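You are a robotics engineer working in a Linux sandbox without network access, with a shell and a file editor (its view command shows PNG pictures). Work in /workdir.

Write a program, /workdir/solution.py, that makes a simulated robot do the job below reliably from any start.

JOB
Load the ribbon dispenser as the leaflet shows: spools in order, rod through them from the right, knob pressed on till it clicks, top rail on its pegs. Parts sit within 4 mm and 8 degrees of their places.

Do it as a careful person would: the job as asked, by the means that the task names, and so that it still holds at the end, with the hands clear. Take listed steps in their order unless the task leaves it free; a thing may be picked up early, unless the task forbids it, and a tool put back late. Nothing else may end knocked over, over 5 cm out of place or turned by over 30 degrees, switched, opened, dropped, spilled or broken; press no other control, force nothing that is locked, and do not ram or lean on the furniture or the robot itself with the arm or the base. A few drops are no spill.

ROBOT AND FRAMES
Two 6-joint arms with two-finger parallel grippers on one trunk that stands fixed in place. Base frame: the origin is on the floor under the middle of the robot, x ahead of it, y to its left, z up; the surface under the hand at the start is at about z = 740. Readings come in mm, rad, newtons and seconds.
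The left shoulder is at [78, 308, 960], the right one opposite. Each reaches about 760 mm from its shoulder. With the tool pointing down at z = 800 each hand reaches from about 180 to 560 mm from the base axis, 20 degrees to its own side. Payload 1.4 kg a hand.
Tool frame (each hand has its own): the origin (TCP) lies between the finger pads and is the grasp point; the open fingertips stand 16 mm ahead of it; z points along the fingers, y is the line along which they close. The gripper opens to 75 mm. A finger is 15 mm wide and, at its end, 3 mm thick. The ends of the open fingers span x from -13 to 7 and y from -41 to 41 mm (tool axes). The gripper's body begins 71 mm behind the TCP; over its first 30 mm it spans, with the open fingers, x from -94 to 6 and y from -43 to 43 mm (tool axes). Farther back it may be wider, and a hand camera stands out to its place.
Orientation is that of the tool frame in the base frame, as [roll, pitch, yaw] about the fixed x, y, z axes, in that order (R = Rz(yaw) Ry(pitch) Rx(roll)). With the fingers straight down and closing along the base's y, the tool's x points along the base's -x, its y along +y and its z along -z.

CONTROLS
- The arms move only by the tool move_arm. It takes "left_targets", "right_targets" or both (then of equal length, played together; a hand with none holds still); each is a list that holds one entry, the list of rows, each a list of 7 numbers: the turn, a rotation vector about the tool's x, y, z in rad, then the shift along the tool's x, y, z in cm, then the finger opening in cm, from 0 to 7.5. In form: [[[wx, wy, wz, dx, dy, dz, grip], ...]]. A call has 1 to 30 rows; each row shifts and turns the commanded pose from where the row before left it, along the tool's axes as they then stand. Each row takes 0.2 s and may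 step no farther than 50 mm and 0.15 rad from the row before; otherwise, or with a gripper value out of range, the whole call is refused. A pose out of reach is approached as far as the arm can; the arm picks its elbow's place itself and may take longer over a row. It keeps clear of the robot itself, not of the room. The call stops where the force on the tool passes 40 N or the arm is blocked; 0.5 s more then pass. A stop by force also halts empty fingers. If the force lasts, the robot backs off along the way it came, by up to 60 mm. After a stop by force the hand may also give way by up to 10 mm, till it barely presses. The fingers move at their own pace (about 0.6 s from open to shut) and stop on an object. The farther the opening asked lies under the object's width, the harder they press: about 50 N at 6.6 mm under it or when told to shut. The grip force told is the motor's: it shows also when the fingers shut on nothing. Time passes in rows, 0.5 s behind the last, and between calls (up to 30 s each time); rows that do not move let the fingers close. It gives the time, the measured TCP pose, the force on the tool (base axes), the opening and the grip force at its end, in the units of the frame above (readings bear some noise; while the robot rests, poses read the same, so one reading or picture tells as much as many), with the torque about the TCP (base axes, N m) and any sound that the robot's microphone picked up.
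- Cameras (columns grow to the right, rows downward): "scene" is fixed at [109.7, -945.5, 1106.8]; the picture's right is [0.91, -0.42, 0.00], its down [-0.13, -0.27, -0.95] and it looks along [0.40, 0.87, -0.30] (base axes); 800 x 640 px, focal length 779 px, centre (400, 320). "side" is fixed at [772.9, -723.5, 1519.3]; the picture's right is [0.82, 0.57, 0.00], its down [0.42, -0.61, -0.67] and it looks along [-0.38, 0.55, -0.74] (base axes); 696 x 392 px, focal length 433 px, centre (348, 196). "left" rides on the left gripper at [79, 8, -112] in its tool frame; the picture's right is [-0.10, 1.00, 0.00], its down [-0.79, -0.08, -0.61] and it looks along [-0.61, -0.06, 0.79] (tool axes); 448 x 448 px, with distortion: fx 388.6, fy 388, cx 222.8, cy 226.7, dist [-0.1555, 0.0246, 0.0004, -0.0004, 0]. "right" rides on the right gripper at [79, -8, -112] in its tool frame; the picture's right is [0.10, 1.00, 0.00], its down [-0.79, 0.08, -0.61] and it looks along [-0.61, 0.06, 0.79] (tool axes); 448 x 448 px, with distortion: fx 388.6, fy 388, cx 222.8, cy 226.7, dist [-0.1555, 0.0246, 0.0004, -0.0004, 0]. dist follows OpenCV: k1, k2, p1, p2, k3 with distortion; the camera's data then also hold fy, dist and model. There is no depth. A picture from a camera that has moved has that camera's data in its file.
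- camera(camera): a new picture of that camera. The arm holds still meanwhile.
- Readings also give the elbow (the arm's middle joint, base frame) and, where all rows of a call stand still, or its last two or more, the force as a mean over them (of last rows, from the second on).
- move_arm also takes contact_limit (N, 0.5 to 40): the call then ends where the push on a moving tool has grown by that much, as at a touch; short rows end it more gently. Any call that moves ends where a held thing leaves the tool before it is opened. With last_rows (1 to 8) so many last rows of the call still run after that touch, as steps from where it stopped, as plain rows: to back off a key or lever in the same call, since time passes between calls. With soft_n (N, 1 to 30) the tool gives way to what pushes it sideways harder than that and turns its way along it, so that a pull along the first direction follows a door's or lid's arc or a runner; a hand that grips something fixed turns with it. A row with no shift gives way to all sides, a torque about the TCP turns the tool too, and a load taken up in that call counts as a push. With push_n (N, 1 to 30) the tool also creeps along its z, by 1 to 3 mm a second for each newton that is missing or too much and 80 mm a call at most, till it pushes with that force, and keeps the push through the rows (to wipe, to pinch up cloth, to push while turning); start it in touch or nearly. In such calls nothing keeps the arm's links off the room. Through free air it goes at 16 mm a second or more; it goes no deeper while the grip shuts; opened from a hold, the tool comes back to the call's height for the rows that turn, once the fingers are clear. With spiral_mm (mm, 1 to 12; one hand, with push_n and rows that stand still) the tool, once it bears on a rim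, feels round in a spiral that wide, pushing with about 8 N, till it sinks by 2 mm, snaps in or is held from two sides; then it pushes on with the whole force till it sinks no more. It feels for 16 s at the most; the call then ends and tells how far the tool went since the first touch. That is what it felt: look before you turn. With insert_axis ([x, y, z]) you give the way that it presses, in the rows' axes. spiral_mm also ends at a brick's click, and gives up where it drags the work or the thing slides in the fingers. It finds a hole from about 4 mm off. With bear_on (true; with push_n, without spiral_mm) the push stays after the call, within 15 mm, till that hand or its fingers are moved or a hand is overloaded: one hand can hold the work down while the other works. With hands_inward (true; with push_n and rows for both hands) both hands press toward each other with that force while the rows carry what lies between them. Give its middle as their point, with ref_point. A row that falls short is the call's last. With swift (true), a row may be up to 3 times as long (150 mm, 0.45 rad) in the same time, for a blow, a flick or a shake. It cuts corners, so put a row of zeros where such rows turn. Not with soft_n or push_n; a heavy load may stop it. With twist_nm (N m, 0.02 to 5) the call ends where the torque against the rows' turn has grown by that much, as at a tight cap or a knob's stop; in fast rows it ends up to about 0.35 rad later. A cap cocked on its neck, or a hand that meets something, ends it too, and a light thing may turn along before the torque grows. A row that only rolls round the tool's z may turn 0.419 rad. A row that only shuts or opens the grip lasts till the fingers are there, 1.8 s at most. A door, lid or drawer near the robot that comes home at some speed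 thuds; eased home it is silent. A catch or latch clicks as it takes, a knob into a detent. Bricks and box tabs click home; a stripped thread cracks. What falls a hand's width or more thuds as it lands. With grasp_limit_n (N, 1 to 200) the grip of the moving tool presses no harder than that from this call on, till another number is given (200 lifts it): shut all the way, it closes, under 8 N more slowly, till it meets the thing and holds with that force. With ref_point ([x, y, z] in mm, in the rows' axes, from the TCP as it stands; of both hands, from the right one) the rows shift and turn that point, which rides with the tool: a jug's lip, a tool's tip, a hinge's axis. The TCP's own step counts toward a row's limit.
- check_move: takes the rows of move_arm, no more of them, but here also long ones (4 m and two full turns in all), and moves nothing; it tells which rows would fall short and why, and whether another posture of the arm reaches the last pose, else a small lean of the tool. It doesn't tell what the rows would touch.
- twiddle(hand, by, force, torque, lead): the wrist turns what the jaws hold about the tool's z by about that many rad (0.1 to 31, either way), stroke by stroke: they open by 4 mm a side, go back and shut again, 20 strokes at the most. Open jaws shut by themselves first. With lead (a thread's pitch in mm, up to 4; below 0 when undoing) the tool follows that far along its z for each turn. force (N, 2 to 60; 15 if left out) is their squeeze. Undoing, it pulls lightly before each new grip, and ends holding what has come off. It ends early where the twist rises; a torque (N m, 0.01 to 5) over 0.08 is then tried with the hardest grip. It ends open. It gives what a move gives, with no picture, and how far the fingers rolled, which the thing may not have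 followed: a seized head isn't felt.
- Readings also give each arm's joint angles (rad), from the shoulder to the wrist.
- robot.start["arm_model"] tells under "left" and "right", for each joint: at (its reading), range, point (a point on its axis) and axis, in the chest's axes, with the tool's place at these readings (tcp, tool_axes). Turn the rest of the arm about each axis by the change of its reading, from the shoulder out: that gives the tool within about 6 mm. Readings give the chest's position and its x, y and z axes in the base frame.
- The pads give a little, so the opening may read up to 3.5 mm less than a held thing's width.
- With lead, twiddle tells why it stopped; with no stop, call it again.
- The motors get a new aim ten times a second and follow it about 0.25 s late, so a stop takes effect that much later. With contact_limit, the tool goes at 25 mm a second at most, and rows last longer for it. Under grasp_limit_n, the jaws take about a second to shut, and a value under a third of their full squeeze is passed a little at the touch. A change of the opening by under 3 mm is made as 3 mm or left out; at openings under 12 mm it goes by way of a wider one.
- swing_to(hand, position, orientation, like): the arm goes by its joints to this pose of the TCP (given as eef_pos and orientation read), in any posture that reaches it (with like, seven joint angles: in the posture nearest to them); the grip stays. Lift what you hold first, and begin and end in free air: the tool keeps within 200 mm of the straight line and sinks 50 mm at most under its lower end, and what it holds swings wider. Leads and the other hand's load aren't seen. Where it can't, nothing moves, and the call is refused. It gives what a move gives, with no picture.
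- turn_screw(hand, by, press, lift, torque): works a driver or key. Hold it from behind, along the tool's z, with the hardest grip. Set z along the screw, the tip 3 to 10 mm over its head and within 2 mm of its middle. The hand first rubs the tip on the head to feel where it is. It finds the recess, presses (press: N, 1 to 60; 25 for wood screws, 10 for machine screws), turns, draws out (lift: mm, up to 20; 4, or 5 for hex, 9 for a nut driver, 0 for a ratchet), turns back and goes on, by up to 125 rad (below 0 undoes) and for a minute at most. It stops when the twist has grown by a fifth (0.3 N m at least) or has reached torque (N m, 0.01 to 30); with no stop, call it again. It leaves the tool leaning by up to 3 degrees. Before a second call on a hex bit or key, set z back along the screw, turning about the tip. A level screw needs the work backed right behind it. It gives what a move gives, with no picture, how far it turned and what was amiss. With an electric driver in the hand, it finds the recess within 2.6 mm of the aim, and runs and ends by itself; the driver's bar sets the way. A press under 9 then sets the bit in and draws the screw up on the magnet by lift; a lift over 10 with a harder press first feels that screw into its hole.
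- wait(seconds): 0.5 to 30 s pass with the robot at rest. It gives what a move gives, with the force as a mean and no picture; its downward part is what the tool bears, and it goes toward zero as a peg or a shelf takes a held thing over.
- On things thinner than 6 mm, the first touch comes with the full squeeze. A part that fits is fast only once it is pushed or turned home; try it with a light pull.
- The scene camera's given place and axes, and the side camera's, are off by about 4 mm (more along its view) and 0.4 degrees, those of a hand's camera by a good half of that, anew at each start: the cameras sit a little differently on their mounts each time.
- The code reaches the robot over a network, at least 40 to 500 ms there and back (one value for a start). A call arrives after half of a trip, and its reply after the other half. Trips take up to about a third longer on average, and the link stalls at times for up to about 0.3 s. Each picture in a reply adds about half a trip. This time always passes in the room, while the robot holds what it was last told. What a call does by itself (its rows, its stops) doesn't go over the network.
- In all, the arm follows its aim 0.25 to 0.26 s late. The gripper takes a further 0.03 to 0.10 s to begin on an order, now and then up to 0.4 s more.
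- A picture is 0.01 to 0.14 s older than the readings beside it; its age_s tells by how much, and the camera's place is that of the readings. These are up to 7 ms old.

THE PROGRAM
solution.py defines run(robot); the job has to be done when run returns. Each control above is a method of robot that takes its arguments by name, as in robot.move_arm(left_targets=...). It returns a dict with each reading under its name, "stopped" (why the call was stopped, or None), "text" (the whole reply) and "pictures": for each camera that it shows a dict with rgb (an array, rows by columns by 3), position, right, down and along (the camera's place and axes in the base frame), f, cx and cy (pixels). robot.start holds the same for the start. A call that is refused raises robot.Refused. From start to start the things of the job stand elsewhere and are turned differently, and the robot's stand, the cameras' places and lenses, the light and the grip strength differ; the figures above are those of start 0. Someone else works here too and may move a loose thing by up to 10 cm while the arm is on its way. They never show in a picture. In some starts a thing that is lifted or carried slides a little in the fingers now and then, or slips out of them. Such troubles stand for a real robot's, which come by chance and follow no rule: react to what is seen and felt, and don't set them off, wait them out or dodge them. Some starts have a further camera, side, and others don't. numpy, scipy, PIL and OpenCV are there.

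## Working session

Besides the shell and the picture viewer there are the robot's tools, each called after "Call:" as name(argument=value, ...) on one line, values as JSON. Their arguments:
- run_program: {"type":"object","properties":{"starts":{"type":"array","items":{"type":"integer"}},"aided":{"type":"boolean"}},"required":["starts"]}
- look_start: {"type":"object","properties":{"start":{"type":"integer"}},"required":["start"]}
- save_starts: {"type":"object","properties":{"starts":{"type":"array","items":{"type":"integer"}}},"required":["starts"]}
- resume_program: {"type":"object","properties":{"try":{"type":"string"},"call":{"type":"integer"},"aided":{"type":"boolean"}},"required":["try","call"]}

Start 0 reads:
time: 0.0
left_eef_pos: [289.8, 415.5, 975.5]
left_orientation: [3.133, -0.01, -3.14]
left_force: [-0.2, -0.1, -0.4]
left_wrist_torque: [0.04, -0.02, 0.02]
left_grip_width: 74.9
left_finger_force: 0.0
left_joint angles: [-0.393, 0.101, 0.0, 1.738, 1.307, 1.583, -0.391]
left_elbow: [103.0, 317.9, 1223.0]
right_eef_pos: [336.6, -205.2, 978.5]
right_orientation: [3.133, 0.005, -3.14]
right_force: [-0.2, -0.4, 0.0]
right_wrist_torque: [-0.01, 0.02, -0.02]
right_grip_width: 74.9
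right_finger_force: 0.1
right_joint angles: [0.284, 0.23, 0.0, 1.571, 1.332, 1.564, 0.283]
right_elbow: [137.2, -276.9, 1217.0]
chest position: [-0.0, 0.1, 960.0]
chest axes: [[1.0, 0.0, 0.0], [0.0, 1.0, 0.0], [0.0, 0.0, 1.0]]
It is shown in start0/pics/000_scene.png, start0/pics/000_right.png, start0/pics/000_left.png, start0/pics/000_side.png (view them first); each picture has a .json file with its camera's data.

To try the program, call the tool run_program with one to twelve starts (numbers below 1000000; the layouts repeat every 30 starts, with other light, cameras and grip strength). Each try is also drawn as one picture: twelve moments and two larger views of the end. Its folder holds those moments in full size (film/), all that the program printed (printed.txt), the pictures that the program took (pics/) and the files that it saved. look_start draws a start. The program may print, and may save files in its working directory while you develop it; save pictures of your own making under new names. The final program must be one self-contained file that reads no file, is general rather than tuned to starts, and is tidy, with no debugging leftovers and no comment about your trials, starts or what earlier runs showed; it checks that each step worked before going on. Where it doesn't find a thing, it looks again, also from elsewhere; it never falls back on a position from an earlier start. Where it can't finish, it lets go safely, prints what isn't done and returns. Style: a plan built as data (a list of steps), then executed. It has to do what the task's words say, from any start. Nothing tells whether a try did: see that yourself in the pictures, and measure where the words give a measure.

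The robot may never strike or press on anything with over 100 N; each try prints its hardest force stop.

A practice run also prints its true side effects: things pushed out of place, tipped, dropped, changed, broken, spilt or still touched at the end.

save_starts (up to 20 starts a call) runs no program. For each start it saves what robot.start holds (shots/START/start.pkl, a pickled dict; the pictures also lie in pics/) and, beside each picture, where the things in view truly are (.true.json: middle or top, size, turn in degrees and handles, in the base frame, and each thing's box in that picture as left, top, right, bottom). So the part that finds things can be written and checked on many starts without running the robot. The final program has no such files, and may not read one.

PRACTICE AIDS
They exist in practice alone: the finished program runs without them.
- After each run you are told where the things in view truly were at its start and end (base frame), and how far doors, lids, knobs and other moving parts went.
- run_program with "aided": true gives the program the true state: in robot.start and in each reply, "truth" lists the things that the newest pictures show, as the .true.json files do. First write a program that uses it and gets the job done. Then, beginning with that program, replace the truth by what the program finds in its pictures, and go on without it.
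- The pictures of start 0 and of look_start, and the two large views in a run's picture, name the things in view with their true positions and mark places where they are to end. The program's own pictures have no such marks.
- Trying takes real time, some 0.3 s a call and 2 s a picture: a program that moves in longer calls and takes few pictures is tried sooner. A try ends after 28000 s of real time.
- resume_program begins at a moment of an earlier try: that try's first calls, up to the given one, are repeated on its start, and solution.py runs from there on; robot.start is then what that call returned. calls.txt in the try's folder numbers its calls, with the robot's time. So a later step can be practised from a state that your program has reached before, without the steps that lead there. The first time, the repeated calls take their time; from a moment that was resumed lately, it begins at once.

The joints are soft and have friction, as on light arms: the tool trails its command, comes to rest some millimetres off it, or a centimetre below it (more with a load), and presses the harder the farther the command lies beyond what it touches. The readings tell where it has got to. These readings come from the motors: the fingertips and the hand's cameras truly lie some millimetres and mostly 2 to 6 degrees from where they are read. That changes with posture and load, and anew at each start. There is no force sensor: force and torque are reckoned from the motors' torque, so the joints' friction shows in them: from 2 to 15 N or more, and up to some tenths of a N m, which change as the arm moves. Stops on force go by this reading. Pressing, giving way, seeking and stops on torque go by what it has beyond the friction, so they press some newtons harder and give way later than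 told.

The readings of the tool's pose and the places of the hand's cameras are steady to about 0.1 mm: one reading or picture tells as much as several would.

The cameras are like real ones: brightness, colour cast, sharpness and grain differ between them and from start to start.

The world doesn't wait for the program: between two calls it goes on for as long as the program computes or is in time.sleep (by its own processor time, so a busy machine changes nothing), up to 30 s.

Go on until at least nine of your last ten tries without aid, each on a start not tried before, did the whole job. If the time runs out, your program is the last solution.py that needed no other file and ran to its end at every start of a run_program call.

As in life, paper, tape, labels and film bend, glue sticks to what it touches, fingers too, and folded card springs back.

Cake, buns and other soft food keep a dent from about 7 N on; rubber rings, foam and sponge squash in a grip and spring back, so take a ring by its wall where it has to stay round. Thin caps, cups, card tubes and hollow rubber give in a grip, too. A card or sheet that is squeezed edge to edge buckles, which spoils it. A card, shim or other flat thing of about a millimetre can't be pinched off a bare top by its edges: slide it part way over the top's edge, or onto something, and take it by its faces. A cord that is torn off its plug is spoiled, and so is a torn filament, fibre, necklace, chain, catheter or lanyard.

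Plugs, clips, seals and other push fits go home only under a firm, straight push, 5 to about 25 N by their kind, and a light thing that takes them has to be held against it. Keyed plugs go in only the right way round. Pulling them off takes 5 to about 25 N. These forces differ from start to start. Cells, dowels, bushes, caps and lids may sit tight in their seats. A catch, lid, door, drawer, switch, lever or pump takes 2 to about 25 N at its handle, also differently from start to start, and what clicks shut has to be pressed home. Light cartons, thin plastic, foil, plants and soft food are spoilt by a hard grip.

```bash
cd /workdir; ls -laR . | head -50; cat start0/pics/*.json; nproc; free -g; python3 -c "import cv2, scipy, numpy; print(cv2.__version__, scipy.__version__, numpy.__version__)"
```

```text
.:
total 16
drwxr-xr-x  4 agent agent 4096 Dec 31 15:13 .
drwxr-xr-x 22 root  root  4096 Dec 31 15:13 ..
drwxr-xr-x  2 agent agent 4096 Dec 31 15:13 pics
drwxr-xr-x  3 agent agent 4096 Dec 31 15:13 start0

./pics:
total 8
drwxr-xr-x 2 agent agent 4096 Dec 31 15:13 .
drwxr-xr-x 4 agent agent 4096 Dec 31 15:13 ..

./start0:
total 12
drwxr-xr-x 3 agent agent 4096 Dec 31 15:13 .
drwxr-xr-x 4 agent agent 4096 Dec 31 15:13 ..
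drwxr-xr-x 2 agent agent 4096 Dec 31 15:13 pics

./start0/pics:
total 1596
drwxr-xr-x 2 agent agent   4096 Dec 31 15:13 .
drwxr-xr-x 3 agent agent   4096 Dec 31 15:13 ..
-rw-r--r-- 1 agent agent    276 Jan  1  1970 000_left.json
-rw-r--r-- 1 agent agent 267595 Jan  1  1970 000_left.png
-rw-r--r-- 1 agent agent    275 Jan  1  1970 000_right.json
-rw-r--r-- 1 agent agent 261615 Jan  1  1970 000_right.png
-rw-r--r-- 1 agent agent    196 Jan  1  1970 000_scene.json
-rw-r--r-- 1 agent agent 678766 Jan  1  1970 000_scene.png
-rw-r--r-- 1 agent agent    196 Jan  1  1970 000_side.json
-rw-r--r-- 1 agent agent 396579 Jan  1  1970 000_side.png
{"position": [211.5, 420.9, 1088.7], "right": [0.0957, 0.9954, 0.0081], "down": [0.7926, -0.0811, 0.6044], "along": [0.6023, -0.0514, -0.7966], "f": 388.6, "cx": 222.8, "cy": 226.7, "fy": 388.0, "dist": [-0.1555, 0.0246, 0.0004, -0.0004, 0], "model": "radial", "age_s": 0.045}{"position": [255.8, -215.8, 1089.9], "right": [-0.0992, 0.9951, 0.0084], "down": [0.7826, 0.0727, 0.6183], "along": [0.6146, 0.068, -0.7859], "f": 388.6, "cx": 222.8, "cy": 226.7, "fy": 388.0, "dist": [-0.1555, 0.0246, 0.0004, -0.0004, 0], "model": "radial", "age_s": 0.042}{"position": [109.7, -945.5, 1106.8], "right": [0.9076, -0.4198, 0.0], "down": [-0.1256, -0.2717, -0.9541], "along": [0.4005, 0.866, -0.2993], "f": 779.1, "cx": 400.0, "cy": 320.0, "age_s": 0.061}{"position": [772.9, -723.5, 1519.3], "right": [0.8208, 0.5712, 0.0], "down": [0.4222, -0.6066, -0.6736], "along": [-0.3848, 0.5529, -0.7391], "f": 433.1, "cx": 348.0, "cy": 196.0, "age_s": 0.089}2
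               total        used        free      shared  buff/cache   available
Mem:               3           0           3           0           0           3
Swap:              0           0           0
4.12.0 1.16.1 2.3.5
```

View /workdir/start0/pics/000_scene.png

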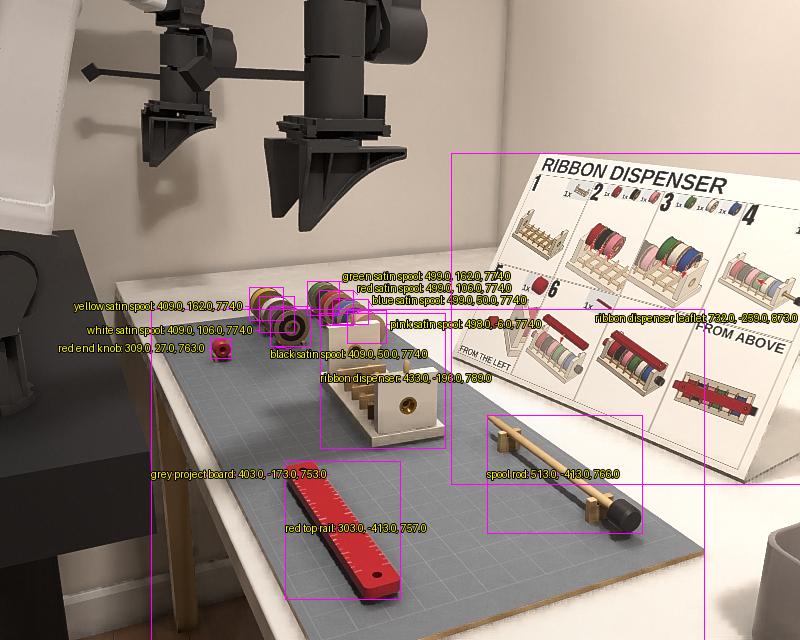

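View /workdir/start0/pics/000_right.png

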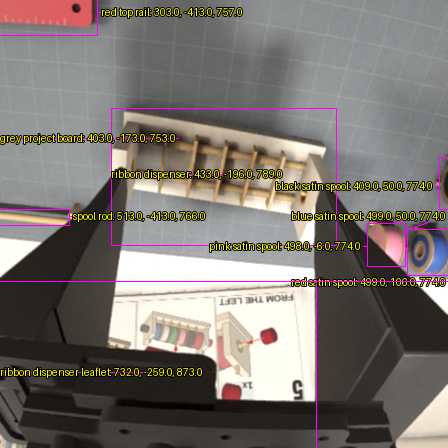

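View /workdir/start0/pics/000_left.png

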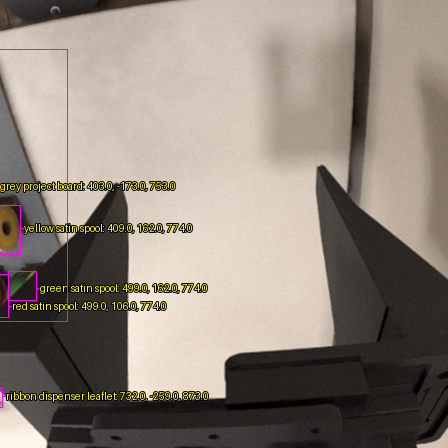

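View /workdir/start0/pics/000_side.png

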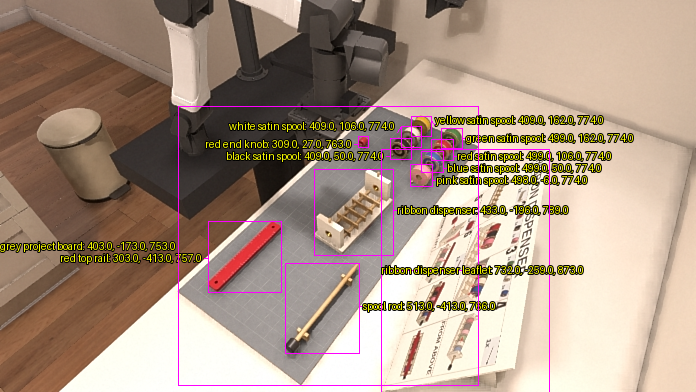

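Call:
save_starts(starts=[0,1,2,3,4,5,6,7,8,9,10,11,12,13,14,15,16,17,18,19])

```text
shots/0: start.pkl, pics/000_scene.true.json, pics/000_right.true.json, pics/000_left.true.json, pics/000_side.true.json
shots/1: start.pkl, pics/000_scene.true.json, pics/000_right.true.json, pics/000_left.true.json, pics/000_side.true.json
shots/2: start.pkl, pics/000_scene.true.json, pics/000_right.true.json, pics/000_left.true.json, pics/000_side.true.json
shots/3: start.pkl, pics/000_scene.true.json, pics/000_right.true.json, pics/000_left.true.json, pics/000_side.true.json
shots/4: start.pkl, pics/000_scene.true.json, pics/000_right.true.json, pics/000_left.true.json, pics/000_side.true.json
shots/5: start.pkl, pics/000_scene.true.json, pics/000_right.true.json, pics/000_left.true.json, pics/000_side.true.json
shots/6: start.pkl, pics/000_scene.true.json, pics/000_right.true.json, pics/000_left.true.json, pics/000_side.true.json
shots/7: start.pkl, pics/000_scene.true.json, pics/000_right.true.json, pics/000_left.true.json, pics/000_side.true.json
shots/8: start.pkl, pics/000_scene.true.json, pics/000_right.true.json, pics/000_left.true.json, pics/000_side.true.json
shots/9: start.pkl, pics/000_scene.true.json, pics/000_right.true.json, pics/000_left.true.json, pics/000_side.true.json
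shots/10: start.pkl, pics/000_scene.true.json, pics/000_right.true.json, pics/000_left.true.json, pics/000_side.true.json
shots/11: start.pkl, pics/000_scene.true.json, pics/000_right.true.json, pics/000_left.true.json, pics/000_side.true.json
shots/12: start.pkl, pics/000_scene.true.json, pics/000_right.true.json, pics/000_left.true.json, pics/000_side.true.json
shots/13: start.pkl, pics/000_scene.true.json, pics/000_right.true.json, pics/000_left.true.json, pics/000_side.true.json
shots/14: start.pkl, pics/000_scene.true.json, pics/000_right.true.json, pics/000_left.true.json, pics/000_side.true.json
shots/15: start.pkl, pics/000_scene.true.json, pics/000_right.true.json, pics/000_left.true.json, pics/000_side.true.json
shots/16: start.pkl, pics/000_scene.true.json, pics/000_right.true.json, pics/000_left.true.json, pics/000_side.true.json
shots/17: start.pkl, pics/000_scene.true.json, pics/000_right.true.json, pics/000_left.true.json, pics/000_side.true.json
shots/18: start.pkl, pics/000_scene.true.json, pics/000_right.true.json, pics/000_left.true.json, pics/000_side.true.json
shots/19: start.pkl, pics/000_scene.true.json, pics/000_right.true.json, pics/000_left.true.json, pics/000_side.true.json
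```

```bash
cd /workdir; ls -R shots/0; for f in shots/0/pics/*scene.true.json; do python3 -m json.tool $f | tr -d ' \n' ; done; echo; python3 -c "
import pickle
s=pickle.load(open('shots/0/start.pkl','rb'))
for k,v in s.items():
    if k=='pictures':
        for c,p in v.items(): print(c,{a:(b.shape if a=='rgb' else b) for a,b in p.items()})
    else: print(k,v)
"
```

```text
shots/0:
pics
start.pkl

shots/0/pics:
000_left.json
000_left.png
000_left.true.json
000_right.json
000_right.png
000_right.true.json
000_scene.json
000_scene.png
000_scene.true.json
000_side.json
000_side.png
000_side.true.json
{"time_s":0.0,"things":[{"name":"ribbondispenser","centre":[433.0,-196.0,789.0],"size":[190.0,80.0,87.0],"yaw":86.0,"tilt":0,"foot_top_z":[746.0,833.0],"box":[320,313,445,448]},{"name":"redsatinspool","centre":[499.0,106.0,774.0],"size":[50.0,50.0,22.0],"yaw":-115.0,"tilt":90,"foot_top_z":[749.0,799.0],"box":[319,290,353,325]},{"name":"blacksatinspool","centre":[409.0,50.0,774.0],"size":[50.0,50.0,22.0],"yaw":-114.0,"tilt":90,"foot_top_z":[749.0,799.0],"box":[270,306,310,346]},{"name":"pinksatinspool","centre":[498.0,-6.0,774.0],"size":[50.0,50.0,22.0],"yaw":-113.0,"tilt":90,"foot_top_z":[749.0,799.0],"box":[347,310,386,343]},{"name":"greensatinspool","centre":[499.0,162.0,774.0],"size":[50.0,50.0,22.0],"yaw":-116.0,"tilt":90,"foot_top_z":[749.0,799.0],"box":[307,281,339,315]},{"name":"whitesatinspool","centre":[409.0,106.0,774.0],"size":[50.0,50.0,22.0],"yaw":-115.0,"tilt":90,"foot_top_z":[749.0,799.0],"box":[259,296,294,332]},{"name":"bluesatinspool","centre":[499.0,50.0,774.0],"size":[50.0,50.0,22.0],"yaw":-114.0,"tilt":90,"foot_top_z":[749.0,799.0],"box":[332,299,368,324]},{"name":"spoolrod","centre":[513.0,-413.0,766.0],"size":[22.0,22.0,220.0],"yaw":-180.0,"tilt":90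,"foot_top_z":[755.0,777.0],"box":[487,415,642,533]},{"name":"redtoprail","centre":[303.0,-413.0,757.0],"size":[196.0,28.0,9.0],"yaw":-90.0,"tilt":0,"foot_top_z":[753.0,762.0],"box":[285,461,400,599]},{"name":"redendknob","centre":[309.0,27.0,763.0],"size":[22.0,22.0,20.0],"yaw":-90.0,"tilt":90,"foot_top_z":[752.0,774.0],"box":[211,338,231,358]},{"name":"greyprojectboard","centre":[403.0,-173.0,753.0],"size":[760.0,320.0,27.0],"yaw":-90.0,"tilt":0,"foot_top_z":[740.0,767.0],"box":[151,309,704,640]},{"name":"yellowsatinspool","centre":[409.0,162.0,774.0],"size":[50.0,50.0,22.0],"yaw":-116.0,"tilt":90,"foot_top_z":[749.0,799.0],"box":[249,287,283,320]},{"name":"ribbondispenserleaflet","centre":[732.0,-259.0,873.0],"size":[420.0,193.0,265.0],"yaw":-78.0,"tilt":0,"foot_top_z":[740.0,1005.0],"box":[451,153,800,484]}]}
stopped None
text time: 0.0
left_eef_pos: [289.8, 415.5, 975.5]
left_orientation: [3.133, -0.01, -3.14]
left_force: [-0.2, -0.1, -0.4]
left_wrist_torque: [0.04, -0.02, 0.02]
left_grip_width: 74.9
left_finger_force: 0.0
left_joint angles: [-0.393, 0.101, 0.0, 1.738, 1.307, 1.583, -0.391]
left_elbow: [103.0, 317.9, 1223.0]
right_eef_pos: [336.6, -205.2, 978.5]
right_orientation: [3.133, 0.005, -3.14]
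right_force: [-0.2, -0.4, 0.0]
right_wrist_torque: [-0.01, 0.02, -0.02]
right_grip_width: 74.9
right_finger_force: 0.1
right_joint angles: [0.284, 0.23, 0.0, 1.571, 1.332, 1.564, 0.283]
right_elbow: [137.2, -276.9, 1217.0]
chest position: [-0.0, 0.1, 960.0]
chest axes: [[1.0, 0.0, 0.0], [0.0, 1.0, 0.0], [0.0, 0.0, 1.0]]
time 0.0
left_eef_pos [289.8, 415.5, 975.5]
left_orientation [3.133, -0.01, -3.14]
left_force [-0.2, -0.1, -0.4]
left_wrist_torque [0.04, -0.02, 0.02]
left_grip_width 74.9
left_finger_force 0.0
left_joint angles [-0.393, 0.101, 0.0, 1.738, 1.307, 1.583, -0.391]
left_elbow [103.0, 317.9, 1223.0]
right_eef_pos [336.6, -205.2, 978.5]
right_orientation [3.133, 0.005, -3.14]
right_force [-0.2, -0.4, 0.0]
right_wrist_torque [-0.01, 0.02, -0.02]
right_grip_width 74.9
right_finger_force 0.1
right_joint angles [0.284, 0.23, 0.0, 1.571, 1.332, 1.564, 0.283]
right_elbow [137.2, -276.9, 1217.0]
chest position [-0.0, 0.1, 960.0]
chest axes [[1.0, 0.0, 0.0], [0.0, 1.0, 0.0], [0.0, 0.0, 1.0]]
scene {'position': array([ 109.7, -945.5, 1106.8]), 'right': array([ 0.9076, -0.4198,  0.    ]), 'down': array([-0.1256, -0.2717, -0.9541]), 'along': array([ 0.4005,  0.866 , -0.2993]), 'f': 779.1, 'cx': 400.0, 'cy': 320.0, 'age_s': 0.061, 'rgb': (640, 800, 3)}
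right {'position': array([ 255.8, -215.8, 1089.9]), 'right': array([-0.0992,  0.9951,  0.0084]), 'down': array([0.7826, 0.0727, 0.6183]), 'along': array([ 0.6146,  0.068 , -0.7859]), 'f': 388.6, 'cx': 222.8, 'cy': 226.7, 'fy': 388.0, 'dist': array([-0.1555,  0.0246,  0.0004, -0.0004,  0.    ]), 'model': 'radial', 'age_s': 0.042, 'rgb': (448, 448, 3)}
left {'position': array([ 211.5,  420.9, 1088.7]), 'right': array([0.0957, 0.9954, 0.0081]), 'down': array([ 0.7926, -0.0811,  0.6044]), 'along': array([ 0.6023, -0.0514, -0.7966]), 'f': 388.6, 'cx': 222.8, 'cy': 226.7, 'fy': 388.0, 'dist': array([-0.1555,  0.0246,  0.0004, -0.0004,  0.    ]), 'model': 'radial', 'age_s': 0.045, 'rgb': (448, 448, 3)}
side {'position': array([ 772.9, -723.5, 1519.3]), 'right': array([0.8208, 0.5712, 0.    ]), 'down': array([ 0.4222, -0.6066, -0.6736]), 'along': array([-0.3848,  0.5529, -0.7391]), 'f': 433.1, 'cx': 348.0, 'cy': 196.0, 'age_s': 0.089, 'rgb': (392, 696, 3)}
arm_model {'left': {'at': [-0.3927, 0.10105, 0.0, 1.73905, 1.30795, 1.58336, -0.39148], 'range': [[-2.58309, 3.01942], [-1.53589, 2.05949], [0.0, 0.0], [0.03491, 3.05433], [-1.53589, 1.53589], [0.03491, 3.10669], [-2.05949, 2.05949]], 'point': [[60.0, 300.0, -40.9], [78.5, 307.6, 0.0], [78.5, 307.6, 0.0], [103.1, 317.8, 262.7], [336.0, 414.3, 255.3], [372.1, 429.3, 181.0], [335.2, 414.5, 146.0]], 'axis': [[0.0, 0.0, -1.0], [-0.3827, 0.9239, 0.0], [0.0, 0.0, 0.0], [-0.3827, 0.9239, 0.0], [-0.3827, 0.9239, 0.0], [0.9239, 0.3827, -0.0065], [0.0108, -0.0091, 0.9999]], 'slides': [False, False, False, False, False, False, False], 'tcp': [289.8, 415.6, 15.5], 'tool_axes': [[-0.9999, -0.0013, 0.0108], [-0.0012, 1.0, 0.0091], [-0.0108, 0.0091, -0.9999]]}, 'right': {'at': [0.28379, 0.23108, 0.0, 1.57149, 1.33169, 1.56312, 0.28257], 'range':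 [[-2.58309, 3.01942], [-1.53589, 2.05949], [0.0, 0.0], [0.03491, 3.05433], [-1.53589, 1.53589], [0.03491, 3.10669], [-2.05949, 2.05949]], 'point': [[60.0, -300.0, -40.9], [79.2, -294.4, 0.0], [79.2, -294.4, 0.0], [137.2, -277.5, 257.0], [379.4, -206.9, 259.1], [417.8, -195.7, 185.4], [380.1, -206.4, 149.8]], 'axis': [[0.0, 0.0, 1.0], [-0.2799, 0.96, 0.0], [0.0, 0.0, 0.0], [-0.2799, 0.96, 0.0], [-0.2799, 0.96, 0.0], [-0.96, -0.2799, -0.0073], [0.0048, 0.0094, -0.9999]], 'slides': [False, False, False, False, False, False, False], 'tcp': [336.7, -205.2, 18.6], 'tool_axes': [[-1.0, -0.0012, -0.0048], [-0.0012, 1.0, 0.0094], [0.0048, 0.0094, -0.9999]]}}
```

Call:
save_starts(starts=[20,21,22,23,24,25,26,27,28,29])

```text
shots/20: start.pkl, pics/000_scene.true.json, pics/000_right.true.json, pics/000_left.true.json, pics/000_side.true.json
shots/21: start.pkl, pics/000_scene.true.json, pics/000_right.true.json, pics/000_left.true.json, pics/000_side.true.json
shots/22: start.pkl, pics/000_scene.true.json, pics/000_right.true.json, pics/000_left.true.json, pics/000_side.true.json
shots/23: start.pkl, pics/000_scene.true.json, pics/000_right.true.json, pics/000_left.true.json, pics/000_side.true.json
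shots/24: start.pkl, pics/000_scene.true.json, pics/000_right.true.json, pics/000_left.true.json, pics/000_side.true.json
shots/25: start.pkl, pics/000_scene.true.json, pics/000_right.true.json, pics/000_left.true.json, pics/000_side.true.json
shots/26: start.pkl, pics/000_scene.true.json, pics/000_right.true.json, pics/000_left.true.json, pics/000_side.true.json
shots/27: start.pkl, pics/000_scene.true.json, pics/000_right.true.json, pics/000_left.true.json, pics/000_side.true.json
shots/28: start.pkl, pics/000_scene.true.json, pics/000_right.true.json, pics/000_left.true.json, pics/000_side.true.json
shots/29: start.pkl, pics/000_scene.true.json, pics/000_right.true.json, pics/000_left.true.json, pics/000_side.true.json
```

```bash
cd /workdir; mkdir -p tools tmp; cat > tools/truth_table.py <<'E'
import json,pickle,glob
for s in range(30):
    th={}
    for c in ['scene','side','right','left']:
        try:
            for t in json.load(open(f'shots/{s}/pics/000_{c}.true.json'))['things']: th[t['name']]=t
        except FileNotFoundError: pass
    st=pickle.load(open(f'shots/{s}/start.pkl','rb'))
    print('==',s,list(st['pictures']),st['chest position'],st['left_eef_pos'],st['right_eef_pos'],st['pictures']['scene']['position'],st['pictures']['scene']['f'])
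    print('  ','; '.join(f"{n.replace(' satin spool','').replace('ribbon ','')} {[int(x) for x in t['centre']]} {t['yaw']:.0f}"+(f" {t['size']}" if 'spool' not in n or 'rod' in n else '') for n,t in th.items()))
E
python3 tools/truth_table.py
```

```text
== 0 ['scene', 'right', 'left', 'side'] [-0.0, 0.1, 960.0] [289.8, 415.5, 975.5] [336.6, -205.2, 978.5] [ 109.7 -945.5 1106.8] 779.1
   dispenser [433, -196, 789] 86 [190.0, 80.0, 87.0]; red [499, 106, 774] -115; black [409, 50, 774] -114; pink [498, -6, 774] -113; green [499, 162, 774] -116; white [409, 106, 774] -115; blue [499, 50, 774] -114; spool rod [513, -413, 766] -180 [22.0, 22.0, 220.0]; red top rail [303, -413, 757] -90 [196.0, 28.0, 9.0]; red end knob [309, 27, 763] -90 [22.0, 22.0, 20.0]; grey project board [403, -173, 753] -90 [760.0, 320.0, 27.0]; yellow [409, 162, 774] -116; dispenser leaflet [732, -259, 873] -78 [420.0, 193.0, 265.0]
== 1 ['scene', 'right', 'left', 'side'] [0.0, 0.2, 959.9] [287.3, 429.0, 977.3] [314.5, -236.3, 1027.4] [  54.  -912.2 1140.3] 788.0
   dispenser [347, -166, 789] 90 [190.0, 80.0, 87.0]; red [478, 133, 774] -169; black [386, 79, 774] -169; pink [475, 21, 774] -169; green [479, 189, 774] -169; white [388, 135, 774] -169; blue [476, 77, 774] -169; spool rod [480, -386, 766] 179 [22.0, 22.0, 220.0]; red top rail [270, -381, 757] -91 [196.0, 28.0, 9.0]; red end knob [286, 59, 763] -91 [22.0, 22.0, 20.0]; grey project board [376, -144, 753] -91 [760.0, 320.0, 27.0]; yellow [389, 191, 774] -169; dispenser leaflet [707, -174, 873] -100 [420.0, 193.0, 265.0]
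== 2 ['scene', 'right', 'left', 'side'] [0.1, -0.1, 959.9] [265.5, 452.8, 1030.2] [302.9, -137.8, 978.3] [ -61.9 -818.8 1168.8] 797.7
   dispenser [410, -116, 789] -84 [190.0, 80.0, 87.0]; red [462, 178, 774] -51; black [371, 124, 774] -50; pink [460, 66, 774] -49; green [464, 234, 774] -52; white [372, 180, 774] -51; blue [461, 122, 774] -50; spool rod [465, -341, 766] 179 [22.0, 22.0, 220.0]; red top rail [255, -336, 757] -91 [196.0, 28.0, 9.0]; red end knob [270, 103, 763] -92 [22.0, 22.0, 20.0]; grey project board [361, -99, 753] -91 [760.0, 320.0, 27.0]; yellow [374, 236, 774] -52; dispenser leaflet [670, 79, 873] -87 [420.0, 193.0, 265.0]
== 3 ['scene', 'right', 'left', 'side'] [-0.1, -0.0, 960.1] [236.9, 491.8, 1003.1] [314.6, -110.6, 978.6] [ 288.3 -843.7 1092.1] 815.4
   dispenser [443, -31, 789] -3 [190.0, 80.0, 87.0]; red [570, 272, 774] -167; black [482, 213, 774] -167; pink [574, 160, 774] -167; green [568, 328, 774] -167; white [480, 269, 774] -167; blue [572, 216, 774] -167; spool rod [604, -246, 766] -178 [22.0, 22.0, 220.0]; red top rail [394, -254, 757] -88 [196.0, 28.0, 9.0]; red end knob [383, 186, 763] -87 [22.0, 22.0, 20.0]; grey project board [485, -10, 753] -88 [760.0, 320.0, 27.0]; yellow [478, 325, 774] -167
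== 4 ['scene', 'right', 'left', 'side'] [0.1, 0.0, 959.9] [246.4, 488.3, 980.1] [259.0, -89.1, 1018.6] [ 110.7 -826.4 1163.4] 764.7
   dispenser [441, -36, 789] 126 [190.0, 80.0, 87.0]; red [476, 231, 774] -50; black [387, 173, 774] -50; pink [478, 119, 774] -49; green [475, 287, 774] -51; white [386, 229, 774] -50; blue [477, 175, 774] -50; spool rod [500, -288, 766] -179 [22.0, 22.0, 220.0]; red top rail [290, -292, 757] -89 [196.0, 28.0, 9.0]; red end knob [287, 148, 763] -90 [22.0, 22.0, 20.0]; grey project board [386, -50, 753] -89 [760.0, 320.0, 27.0]; yellow [385, 285, 774] -51
== 5 ['scene', 'right', 'left', 'side'] [0.0, -0.0, 960.0] [284.6, 431.9, 975.6] [336.5, -205.0, 978.4] [ -54.4 -835.  1237.6] 801.2
   dispenser [461, -154, 789] 36 [190.0, 80.0, 87.0]; red [483, 127, 774] -27; black [393, 72, 774] -26; pink [482, 15, 774] -26; green [484, 183, 774] -27; white [393, 128, 774] -27; blue [483, 71, 774] -26; spool rod [494, -392, 766] 180 [22.0, 22.0, 220.0]; red top rail [284, -390, 757] -90 [196.0, 28.0, 9.0]; red end knob [293, 50, 763] -92 [22.0, 22.0, 20.0]; grey project board [386, -151, 753] -90 [760.0, 320.0, 27.0]; yellow [394, 184, 774] -27; dispenser leaflet [714, -42, 873] -88 [420.0, 193.0, 265.0]
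== 6 ['scene', 'right', 'left', 'side'] [0.1, 0.0, 960.0] [323.6, 226.7, 978.6] [313.3, -115.6, 979.3] [ 202.1 -856.7 1236.9] 771.1
   dispenser [335, -41, 789] 124 [190.0, 80.0, 87.0]; red [475, 229, 774] -162; black [386, 170, 774] -162; pink [478, 117, 774] -162; green [473, 285, 774] -162; white [385, 226, 774] -162; blue [476, 173, 774] -162; spool rod [504, -290, 766] -178 [22.0, 22.0, 220.0]; red top rail [295, -296, 757] -88 [196.0, 28.0, 9.0]; red end knob [287, 144, 763] -87 [22.0, 22.0, 20.0]; yellow [383, 282, 774] -162; grey project board [388, -53, 753] -88 [760.0, 320.0, 27.0]; dispenser leaflet [694, 80, 873] -87 [420.0, 193.0, 265.0]
== 7 ['scene', 'right', 'left', 'side'] [0.1, 0.1, 959.9] [279.3, 439.4, 974.8] [331.2, -213.9, 979.0] [ -51.5 -844.  1135. ] 879.2
   dispenser [422, -130, 789] 56 [190.0, 80.0, 87.0]; red [541, 132, 774] -158; black [450, 78, 774] -158; pink [538, 20, 774] -158; green [543, 188, 774] -158; white [451, 134, 774] -158; blue [540, 76, 774] -158; spool rod [540, -388, 766] 179 [22.0, 22.0, 220.0]; red top rail [330, -381, 757] -92 [196.0, 28.0, 9.0]; red end knob [349, 59, 763] -91 [22.0, 22.0, 20.0]; grey project board [438, -144, 753] -92 [760.0, 320.0, 27.0]; yellow [453, 190, 774] -158
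== 8 ['scene', 'right', 'left', 'side'] [0.0, -0.0, 959.9] [246.8, 482.1, 976.6] [267.7, -58.8, 1007.4] [   2.8 -704.2 1221.9] 834.8
   dispenser [463, -60, 789] 172 [190.0, 80.0, 87.0]; red [579, 255, 774] -168; black [491, 196, 774] -168; pink [582, 143, 774] -168; green [578, 311, 774] -168; white [489, 252, 774] -168; blue [581, 199, 774] -168; spool rod [607, -264, 766] -178 [22.0, 22.0, 220.0]; red top rail [398, -269, 757] -89 [196.0, 28.0, 9.0]; red end knob [391, 171, 763] -88 [22.0, 22.0, 20.0]; grey project board [491, -27, 753] -89 [760.0, 320.0, 27.0]; yellow [488, 308, 774] -168
== 9 ['scene', 'right', 'left', 'side'] [-0.2, -0.0, 960.1] [296.0, 403.8, 975.6] [313.7, -237.9, 978.1] [-156.1 -809.7 1239.5] 749.2
   dispenser [468, -220, 789] -171 [190.0, 80.0, 87.0]; red [518, 72, 774] -77; black [429, 14, 774] -76; pink [520, -40, 774] -75; green [516, 128, 774] -78; white [428, 70, 774] -77; blue [519, 16, 774] -76; spool rod [543, -447, 766] -179 [22.0, 22.0, 220.0]; red top rail [333, -451, 757] -89 [196.0, 28.0, 9.0]; red end knob [329, -11, 763] -89 [22.0, 22.0, 20.0]; grey project board [428, -209, 753] -89 [760.0, 320.0, 27.0]; yellow [426, 126, 774] -78
== 10 ['scene', 'right', 'left', 'side'] [-0.1, 0.0, 960.1] [246.9, 486.3, 977.7] [260.8, -84.6, 1012.5] [  59.8 -786.8 1072.8] 794.0
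   dispenser [431, -56, 789] -163 [190.0, 80.0, 87.0]; red [502, 240, 774] -137; black [413, 182, 774] -137; pink [504, 128, 774] -136; green [501, 296, 774] -138; white [412, 238, 774] -137; blue [503, 184, 774] -137; spool rod [526, -279, 766] -179 [22.0, 22.0, 220.0]; red top rail [316, -282, 757] -89 [196.0, 28.0, 9.0]; red end knob [314, 158, 763] -89 [22.0, 22.0, 20.0]; grey project board [412, -41, 753] -89 [760.0, 320.0, 27.0]; yellow [411, 294, 774] -138
== 11 ['scene', 'right', 'left', 'side'] [-0.1, -0.0, 959.9] [321.6, 224.1, 977.8] [267.1, -54.1, 979.0] [ -36.9 -670.2 1219.7] 774.7
   dispenser [502, -17, 789] -8 [190.0, 80.0, 87.0]; red [527, 264, 774] -30; black [437, 208, 774] -29; pink [527, 152, 774] -29; green [526, 320, 774] -30; white [437, 264, 774] -30; blue [527, 208, 774] -30; spool rod [544, -255, 766] -179 [22.0, 22.0, 220.0]; red top rail [334, -256, 757] -90 [196.0, 28.0, 9.0]; red end knob [337, 184, 763] -91 [22.0, 22.0, 20.0]; yellow [436, 320, 774] -30; grey project board [433, -15, 753] -90 [760.0, 320.0, 27.0]
== 12 ['scene', 'right', 'left', 'side'] [-0.0, 0.0, 960.0] [251.0, 478.0, 976.7] [264.7, -64.8, 978.9] [ 321.2 -862.5 1178.8] 771.6
   dispenser [520, -64, 789] -22 [190.0, 80.0, 87.0]; red [578, 229, 774] -63; black [486, 176, 774] -62; pink [575, 118, 774] -61; green [579, 285, 774] -64; white [488, 232, 774] -63; blue [576, 174, 774] -62; spool rod [578, -290, 766] 179 [22.0, 22.0, 220.0]; red top rail [369, -284, 757] -92 [196.0, 28.0, 9.0]; red end knob [386, 156, 763] -92 [22.0, 22.0, 20.0]; grey project board [475, -47, 753] -92 [760.0, 320.0, 27.0]; yellow [489, 288, 774] -64
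== 13 ['scene', 'right', 'left', 'side'] [-0.1, 0.1, 959.8] [293.8, 416.4, 975.9] [334.6, -204.4, 978.5] [ 287.  -970.1 1262.4] 752.3
   dispenser [370, -186, 789] -7 [190.0, 80.0, 87.0]; red [540, 95, 774] -169; black [451, 38, 774] -169; pink [541, -17, 774] -169; green [540, 151, 774] -170; white [450, 94, 774] -169; blue [541, 39, 774] -169; spool rod [561, -424, 766] -179 [22.0, 22.0, 220.0]; red top rail [351, -426, 757] -89 [196.0, 28.0, 9.0]; red end knob [351, 14, 763] -88 [22.0, 22.0, 20.0]; grey project board [448, -185, 753] -89 [760.0, 320.0, 27.0]; yellow [450, 150, 774] -170
== 14 ['scene', 'right', 'left', 'side'] [0.0, 0.1, 960.1] [286.7, 173.8, 1005.5] [264.9, -68.6, 978.9] [ 775.9 -741.3 1258.8] 741.4
   dispenser [437, -48, 789] -101 [190.0, 80.0, 87.0]; red [465, 225, 774] -38; black [376, 167, 774] -38; pink [467, 113, 774] -37; green [464, 281, 774] -39; white [375, 223, 774] -38; blue [466, 169, 774] -38; spool rod [489, -294, 766] -179 [22.0, 22.0, 220.0]; red top rail [279, -298, 757] -89 [196.0, 28.0, 9.0]; red end knob [277, 142, 763] -90 [22.0, 22.0, 20.0]; grey project board [375, -56, 753] -89 [760.0, 320.0, 27.0]; yellow [374, 279, 774] -39
== 15 ['scene', 'right', 'left', 'side'] [-0.1, 0.2, 960.0] [333.8, 210.5, 978.5] [269.5, -35.9, 979.4] [  57.1 -754.2 1247.3] 774.4
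   dispenser [322, -11, 789] 159 [190.0, 80.0, 87.0]; red [486, 267, 774] -170; black [394, 213, 774] -170; pink [483, 155, 774] -170; green [487, 323, 774] -170; white [396, 269, 774] -170; blue [484, 211, 774] -170; spool rod [488, -252, 766] 179 [22.0, 22.0, 220.0]; red top rail [278, -247, 757] -91 [196.0, 28.0, 9.0]; red end knob [294, 192, 763] -90 [22.0, 22.0, 20.0]; yellow [397, 325, 774] -170; grey project board [384, -10, 753] -91 [760.0, 320.0, 27.0]; dispenser leaflet [722, 41, 873] -81 [420.0, 193.0, 265.0]
== 16 ['scene', 'right', 'left', 'side'] [0.1, -0.0, 960.0] [298.4, 399.9, 975.6] [291.6, -263.6, 1027.4] [ -12.1 -923.9 1251.3] 879.2
   dispenser [334, -227, 789] 154 [190.0, 80.0, 87.0]; red [506, 84, 774] -174; black [415, 29, 774] -174; pink [505, -28, 774] -174; green [506, 140, 774] -174; white [416, 85, 774] -174; blue [505, 28, 774] -174; spool rod [516, -435, 766] 180 [22.0, 22.0, 220.0]; red top rail [306, -433, 757] -91 [196.0, 28.0, 9.0]; red end knob [315, 7, 763] -89 [22.0, 22.0, 20.0]; grey project board [408, -194, 753] -91 [760.0, 320.0, 27.0]; yellow [416, 141, 774] -174
== 17 ['scene', 'right', 'left', 'side'] [0.1, -0.0, 960.0] [330.4, 218.0, 998.9] [259.3, -85.9, 1011.3] [  -24.2 -1150.5  1118.5] 879.2
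   dispenser [437, -39, 789] 42 [190.0, 80.0, 87.0]; red [487, 250, 774] -37; black [394, 199, 774] -36; pink [481, 138, 774] -36; green [490, 306, 774] -37; white [397, 255, 774] -37; blue [484, 194, 774] -36; spool rod [473, -269, 766] 177 [22.0, 22.0, 220.0]; red top rail [264, -257, 757] -93 [196.0, 28.0, 9.0]; red end knob [293, 182, 763] -94 [22.0, 22.0, 20.0]; yellow [400, 311, 774] -37; grey project board [377, -23, 753] -93 [760.0, 320.0, 27.0]; dispenser leaflet [694, 62, 873] -91 [420.0, 193.0, 265.0]
== 18 ['scene', 'right', 'left', 'side'] [-0.1, -0.1, 960.1] [274.2, 447.5, 1021.6] [309.0, -125.0, 978.8] [ -70.5 -809.1 1305. ] 800.6
   dispenser [322, -120, 789] 74 [190.0, 80.0, 87.0]; red [480, 161, 774] -170; black [389, 108, 774] -170; pink [477, 49, 774] -170; green [482, 217, 774] -170; white [390, 164, 774] -170; blue [479, 105, 774] -170; spool rod [480, -358, 766] 179 [22.0, 22.0, 220.0]; red top rail [270, -352, 757] -92 [196.0, 28.0, 9.0]; red end knob [288, 88, 763] -91 [22.0, 22.0, 20.0]; grey project board [377, -115, 753] -92 [760.0, 320.0, 27.0]; yellow [392, 220, 774] -170; dispenser leaflet [671, -116, 873] -88 [420.0, 193.0, 265.0]
== 19 ['scene', 'right', 'left', 'side'] [-0.1, 0.0, 960.1] [268.4, 455.3, 976.6] [305.7, -129.7, 979.0] [  48.6 -883.6 1142.5] 879.2
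   dispenser [351, -104, 789] -56 [190.0, 80.0, 87.0]; red [476, 174, 774] -164; black [386, 118, 774] -164; pink [476, 62, 774] -164; green [476, 230, 774] -164; white [386, 174, 774] -164; blue [476, 118, 774] -164; spool rod [490, -345, 766] -180 [22.0, 22.0, 220.0]; red top rail [280, -344, 757] -90 [196.0, 28.0, 9.0]; red end knob [286, 96, 763] -90 [22.0, 22.0, 20.0]; grey project board [380, -105, 753] -90 [760.0, 320.0, 27.0]; yellow [386, 230, 774] -164; dispenser leaflet [685, -40, 873] -93 [420.0, 193.0, 265.0]
== 20 ['scene', 'right', 'left', 'side'] [0.0, 0.1, 960.1] [290.0, 423.1, 976.1] [289.2, -164.1, 1014.9] [-120.9 -813.5 1176.2] 789.2
   dispenser [418, -196, 789] -161 [190.0, 80.0, 87.0]; red [487, 123, 774] -73; black [395, 71, 774] -71; pink [483, 11, 774] -70; green [490, 179, 774] -75; white [398, 127, 774] -73; blue [485, 67, 774] -71; spool rod [480, -397, 766] 178 [22.0, 22.0, 220.0]; red top rail [270, -387, 757] -93 [196.0, 28.0, 9.0]; red end knob [294, 52, 763] -93 [22.0, 22.0, 20.0]; grey project board [380, -152, 753] -93 [760.0, 320.0, 27.0]; yellow [400, 182, 774] -75; dispenser leaflet [700, -197, 873] -99 [420.0, 193.0, 265.0]
== 21 ['scene', 'right', 'left', 'side'] [0.0, 0.2, 960.1] [240.4, 491.5, 976.7] [267.6, -61.5, 978.6] [ -28.8 -699.  1160.1] 752.7
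   dispenser [471, -53, 789] -109 [190.0, 80.0, 87.0]; red [565, 271, 774] -166; black [476, 214, 774] -166; pink [566, 159, 774] -166; green [565, 327, 774] -166; white [475, 270, 774] -166; blue [566, 215, 774] -166; spool rod [584, -248, 766] -179 [22.0, 22.0, 220.0]; red top rail [374, -250, 757] -90 [196.0, 28.0, 9.0]; red end knob [376, 190, 763] -89 [22.0, 22.0, 20.0]; grey project board [472, -9, 753] -90 [760.0, 320.0, 27.0]; yellow [475, 326, 774] -166
== 22 ['scene', 'right', 'left', 'side'] [0.0, 0.1, 960.0] [275.0, 444.1, 975.7] [243.6, -121.3, 1031.7] [  64.5 -906.8 1158.5] 791.3
   dispenser [434, -114, 789] 137 [190.0, 80.0, 87.0]; red [489, 146, 774] -76; black [399, 91, 774] -75; pink [488, 34, 774] -74; green [490, 202, 774] -77; white [399, 147, 774] -76; blue [489, 90, 774] -75; spool rod [498, -374, 766] 180 [22.0, 22.0, 220.0]; red top rail [288, -371, 757] -91 [196.0, 28.0, 9.0]; red end knob [299, 69, 763] -91 [22.0, 22.0, 20.0]; grey project board [391, -132, 753] -91 [760.0, 320.0, 27.0]; yellow [400, 203, 774] -77
== 23 ['scene', 'right', 'left', 'side'] [-0.2, 0.0, 960.1] [293.6, 160.6, 978.0] [308.0, -129.6, 978.4] [ 501.1 -816.4 1263.8] 761.5
   dispenser [350, -146, 789] -85 [190.0, 80.0, 87.0]; red [404, 231, 774] 82; black [315, 174, 774] 73; pink [405, 119, 774] 66; green [403, 287, 774] 90; white [314, 230, 774] 81; blue [405, 175, 774] 74; spool rod [425, -288, 766] -179 [22.0, 22.0, 220.0]; red top rail [215, -290, 757] -89 [196.0, 28.0, 9.0]; red end knob [215, 150, 763] -90 [22.0, 22.0, 20.0]; yellow [313, 286, 774] 90; grey project board [312, -49, 753] -89 [760.0, 320.0, 27.0]; dispenser leaflet [616, -27, 873] -92 [420.0, 193.0, 265.0]
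== 24 ['scene', 'right', 'left', 'side'] [0.1, 0.1, 960.0] [254.6, 476.3, 977.5] [251.9, -107.9, 1030.5] [  88.1 -802.4 1083.6] 833.4
   dispenser [452, -102, 789] 164 [190.0, 80.0, 87.0]; red [586, 236, 774] -178; black [493, 184, 774] -178; pink [580, 124, 774] -178; green [588, 292, 774] -178; white [496, 240, 774] -178; blue [583, 180, 774] -178; spool rod [576, -283, 766] 178 [22.0, 22.0, 220.0]; red top rail [367, -273, 757] -93 [196.0, 28.0, 9.0]; red end knob [392, 166, 763] -92 [22.0, 22.0, 20.0]; yellow [498, 296, 774] -178; grey project board [478, -38, 753] -93 [760.0, 320.0, 27.0]
== 25 ['scene', 'right', 'left', 'side'] [-0.0, -0.1, 960.0] [276.8, 445.7, 977.2] [297.9, -148.0, 978.4] [ -331.5 -1079.1  1188.3] 879.2
   dispenser [455, -137, 789] 66 [190.0, 80.0, 87.0]; red [485, 153, 774] -25; black [393, 101, 774] -25; pink [481, 42, 774] -25; green [487, 209, 774] -25; white [395, 157, 774] -25; blue [483, 98, 774] -25; spool rod [482, -366, 766] 178 [22.0, 22.0, 220.0]; red top rail [272, -358, 757] -92 [196.0, 28.0, 9.0]; red end knob [292, 81, 763] -93 [22.0, 22.0, 20.0]; grey project board [380, -122, 753] -92 [760.0, 320.0, 27.0]; yellow [397, 213, 774] -25; dispenser leaflet [695, -115, 873] -95 [420.0, 193.0, 265.0]
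== 26 ['scene', 'right', 'left', 'side'] [0.1, -0.0, 960.2] [310.5, 120.3, 1001.0] [309.6, -121.5, 979.1] [ -136.2 -1131.   1232.1] 879.2
   dispenser [402, -164, 789] 85 [190.0, 80.0, 87.0]; red [449, 199, 774] -160; black [362, 140, 774] -157; pink [453, 88, 774] -154; green [447, 255, 774] -162; white [359, 196, 774] -160; blue [451, 143, 774] -157; spool rod [483, -319, 766] -178 [22.0, 22.0, 220.0]; red top rail [273, -326, 757] -88 [196.0, 28.0, 9.0]; red end knob [262, 114, 763] -88 [22.0, 22.0, 20.0]; grey project board [365, -83, 753] -88 [760.0, 320.0, 27.0]; yellow [357, 252, 774] -162; dispenser leaflet [722, -83, 873] -93 [420.0, 193.0, 265.0]
== 27 ['scene', 'right', 'left', 'side'] [-0.0, -0.0, 960.0] [280.2, 436.0, 974.6] [292.8, -160.7, 1022.5] [ -41.4 -827.1 1227.9] 796.7
   dispenser [323, -148, 789] -121 [190.0, 80.0, 87.0]; red [478, 148, 774] -172; black [387, 94, 774] -172; pink [475, 36, 774] -172; green [479, 204, 774] -172; white [388, 150, 774] -172; blue [477, 92, 774] -172; spool rod [481, -371, 766] 179 [22.0, 22.0, 220.0]; red top rail [271, -366, 757] -91 [196.0, 28.0, 9.0]; red end knob [286, 73, 763] -90 [22.0, 22.0, 20.0]; grey project board [377, -129, 753] -91 [760.0, 320.0, 27.0]; yellow [390, 206, 774] -172
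== 28 ['scene', 'right', 'left', 'side'] [-0.0, 0.0, 960.1] [252.8, 476.9, 976.9] [308.0, -127.4, 1004.0] [ -69.8 -789.  1197.2] 830.8
   dispenser [323, -80, 789] 114 [190.0, 80.0, 87.0]; red [474, 223, 774] -170; black [386, 165, 774] -170; pink [477, 111, 774] -170; green [473, 279, 774] -170; white [384, 221, 774] -170; blue [476, 167, 774] -170; spool rod [501, -296, 766] -178 [22.0, 22.0, 220.0]; red top rail [291, -301, 757] -89 [196.0, 28.0, 9.0]; red end knob [286, 139, 763] -88 [22.0, 22.0, 20.0]; grey project board [386, -59, 753] -89 [760.0, 320.0, 27.0]; yellow [383, 277, 774] -170; dispenser leaflet [689, -102, 873] -89 [420.0, 193.0, 265.0]
== 29 ['scene', 'right', 'left', 'side'] [0.0, -0.0, 960.1] [251.2, 478.3, 1007.3] [253.7, -104.9, 1016.3] [ 143.5 -870.1 1126.3] 879.2
   dispenser [348, -54, 789] 162 [190.0, 80.0, 87.0]; red [509, 220, 774] -166; black [422, 160, 774] -166; pink [514, 108, 774] -166; green [507, 275, 774] -166; white [419, 216, 774] -166; blue [511, 164, 774] -166; spool rod [545, -298, 766] -177 [22.0, 22.0, 220.0]; red top rail [336, -307, 757] -88 [196.0, 28.0, 9.0]; red end knob [323, 133, 763] -86 [22.0, 22.0, 20.0]; grey project board [426, -63, 753] -88 [760.0, 320.0, 27.0]; yellow [417, 272, 774] -166
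```

```bash
cd /workdir; cat > tools/montage.py <<'E'
import sys,cv2,numpy as np
out=sys.argv[1]; cols=int(sys.argv[2]); sc=float(sys.argv[3]); fs=sys.argv[4:]
ims=[cv2.imread(f) for f in fs]
ims=[cv2.resize(i,None,fx=sc,fy=sc,interpolation=cv2.INTER_AREA if sc<1 else cv2.INTER_CUBIC) for i in ims]
h=max(i.shape[0] for i in ims); w=max(i.shape[1] for i in ims)
rows=(len(ims)+cols-1)//cols
M=np.zeros((rows*h,cols*w,3),np.uint8)
for k,i in enumerate(ims):
    r,c=divmod(k,cols); M[r*h:r*h+i.shape[0],c*w:c*w+i.shape[1]]=i
    cv2.putText(M,'/'.join(fs[k].split('/')[-3:]),(c*w+3,r*h+12),0,0.4,(0,255,255),1)
cv2.imwrite(out,M)
E
python3 tools/montage.py tmp/m.png 3 0.7 shots/{0,1,2,3,4,5,6,7,8}/pics/000_scene.png
```

```text
(no output)
```

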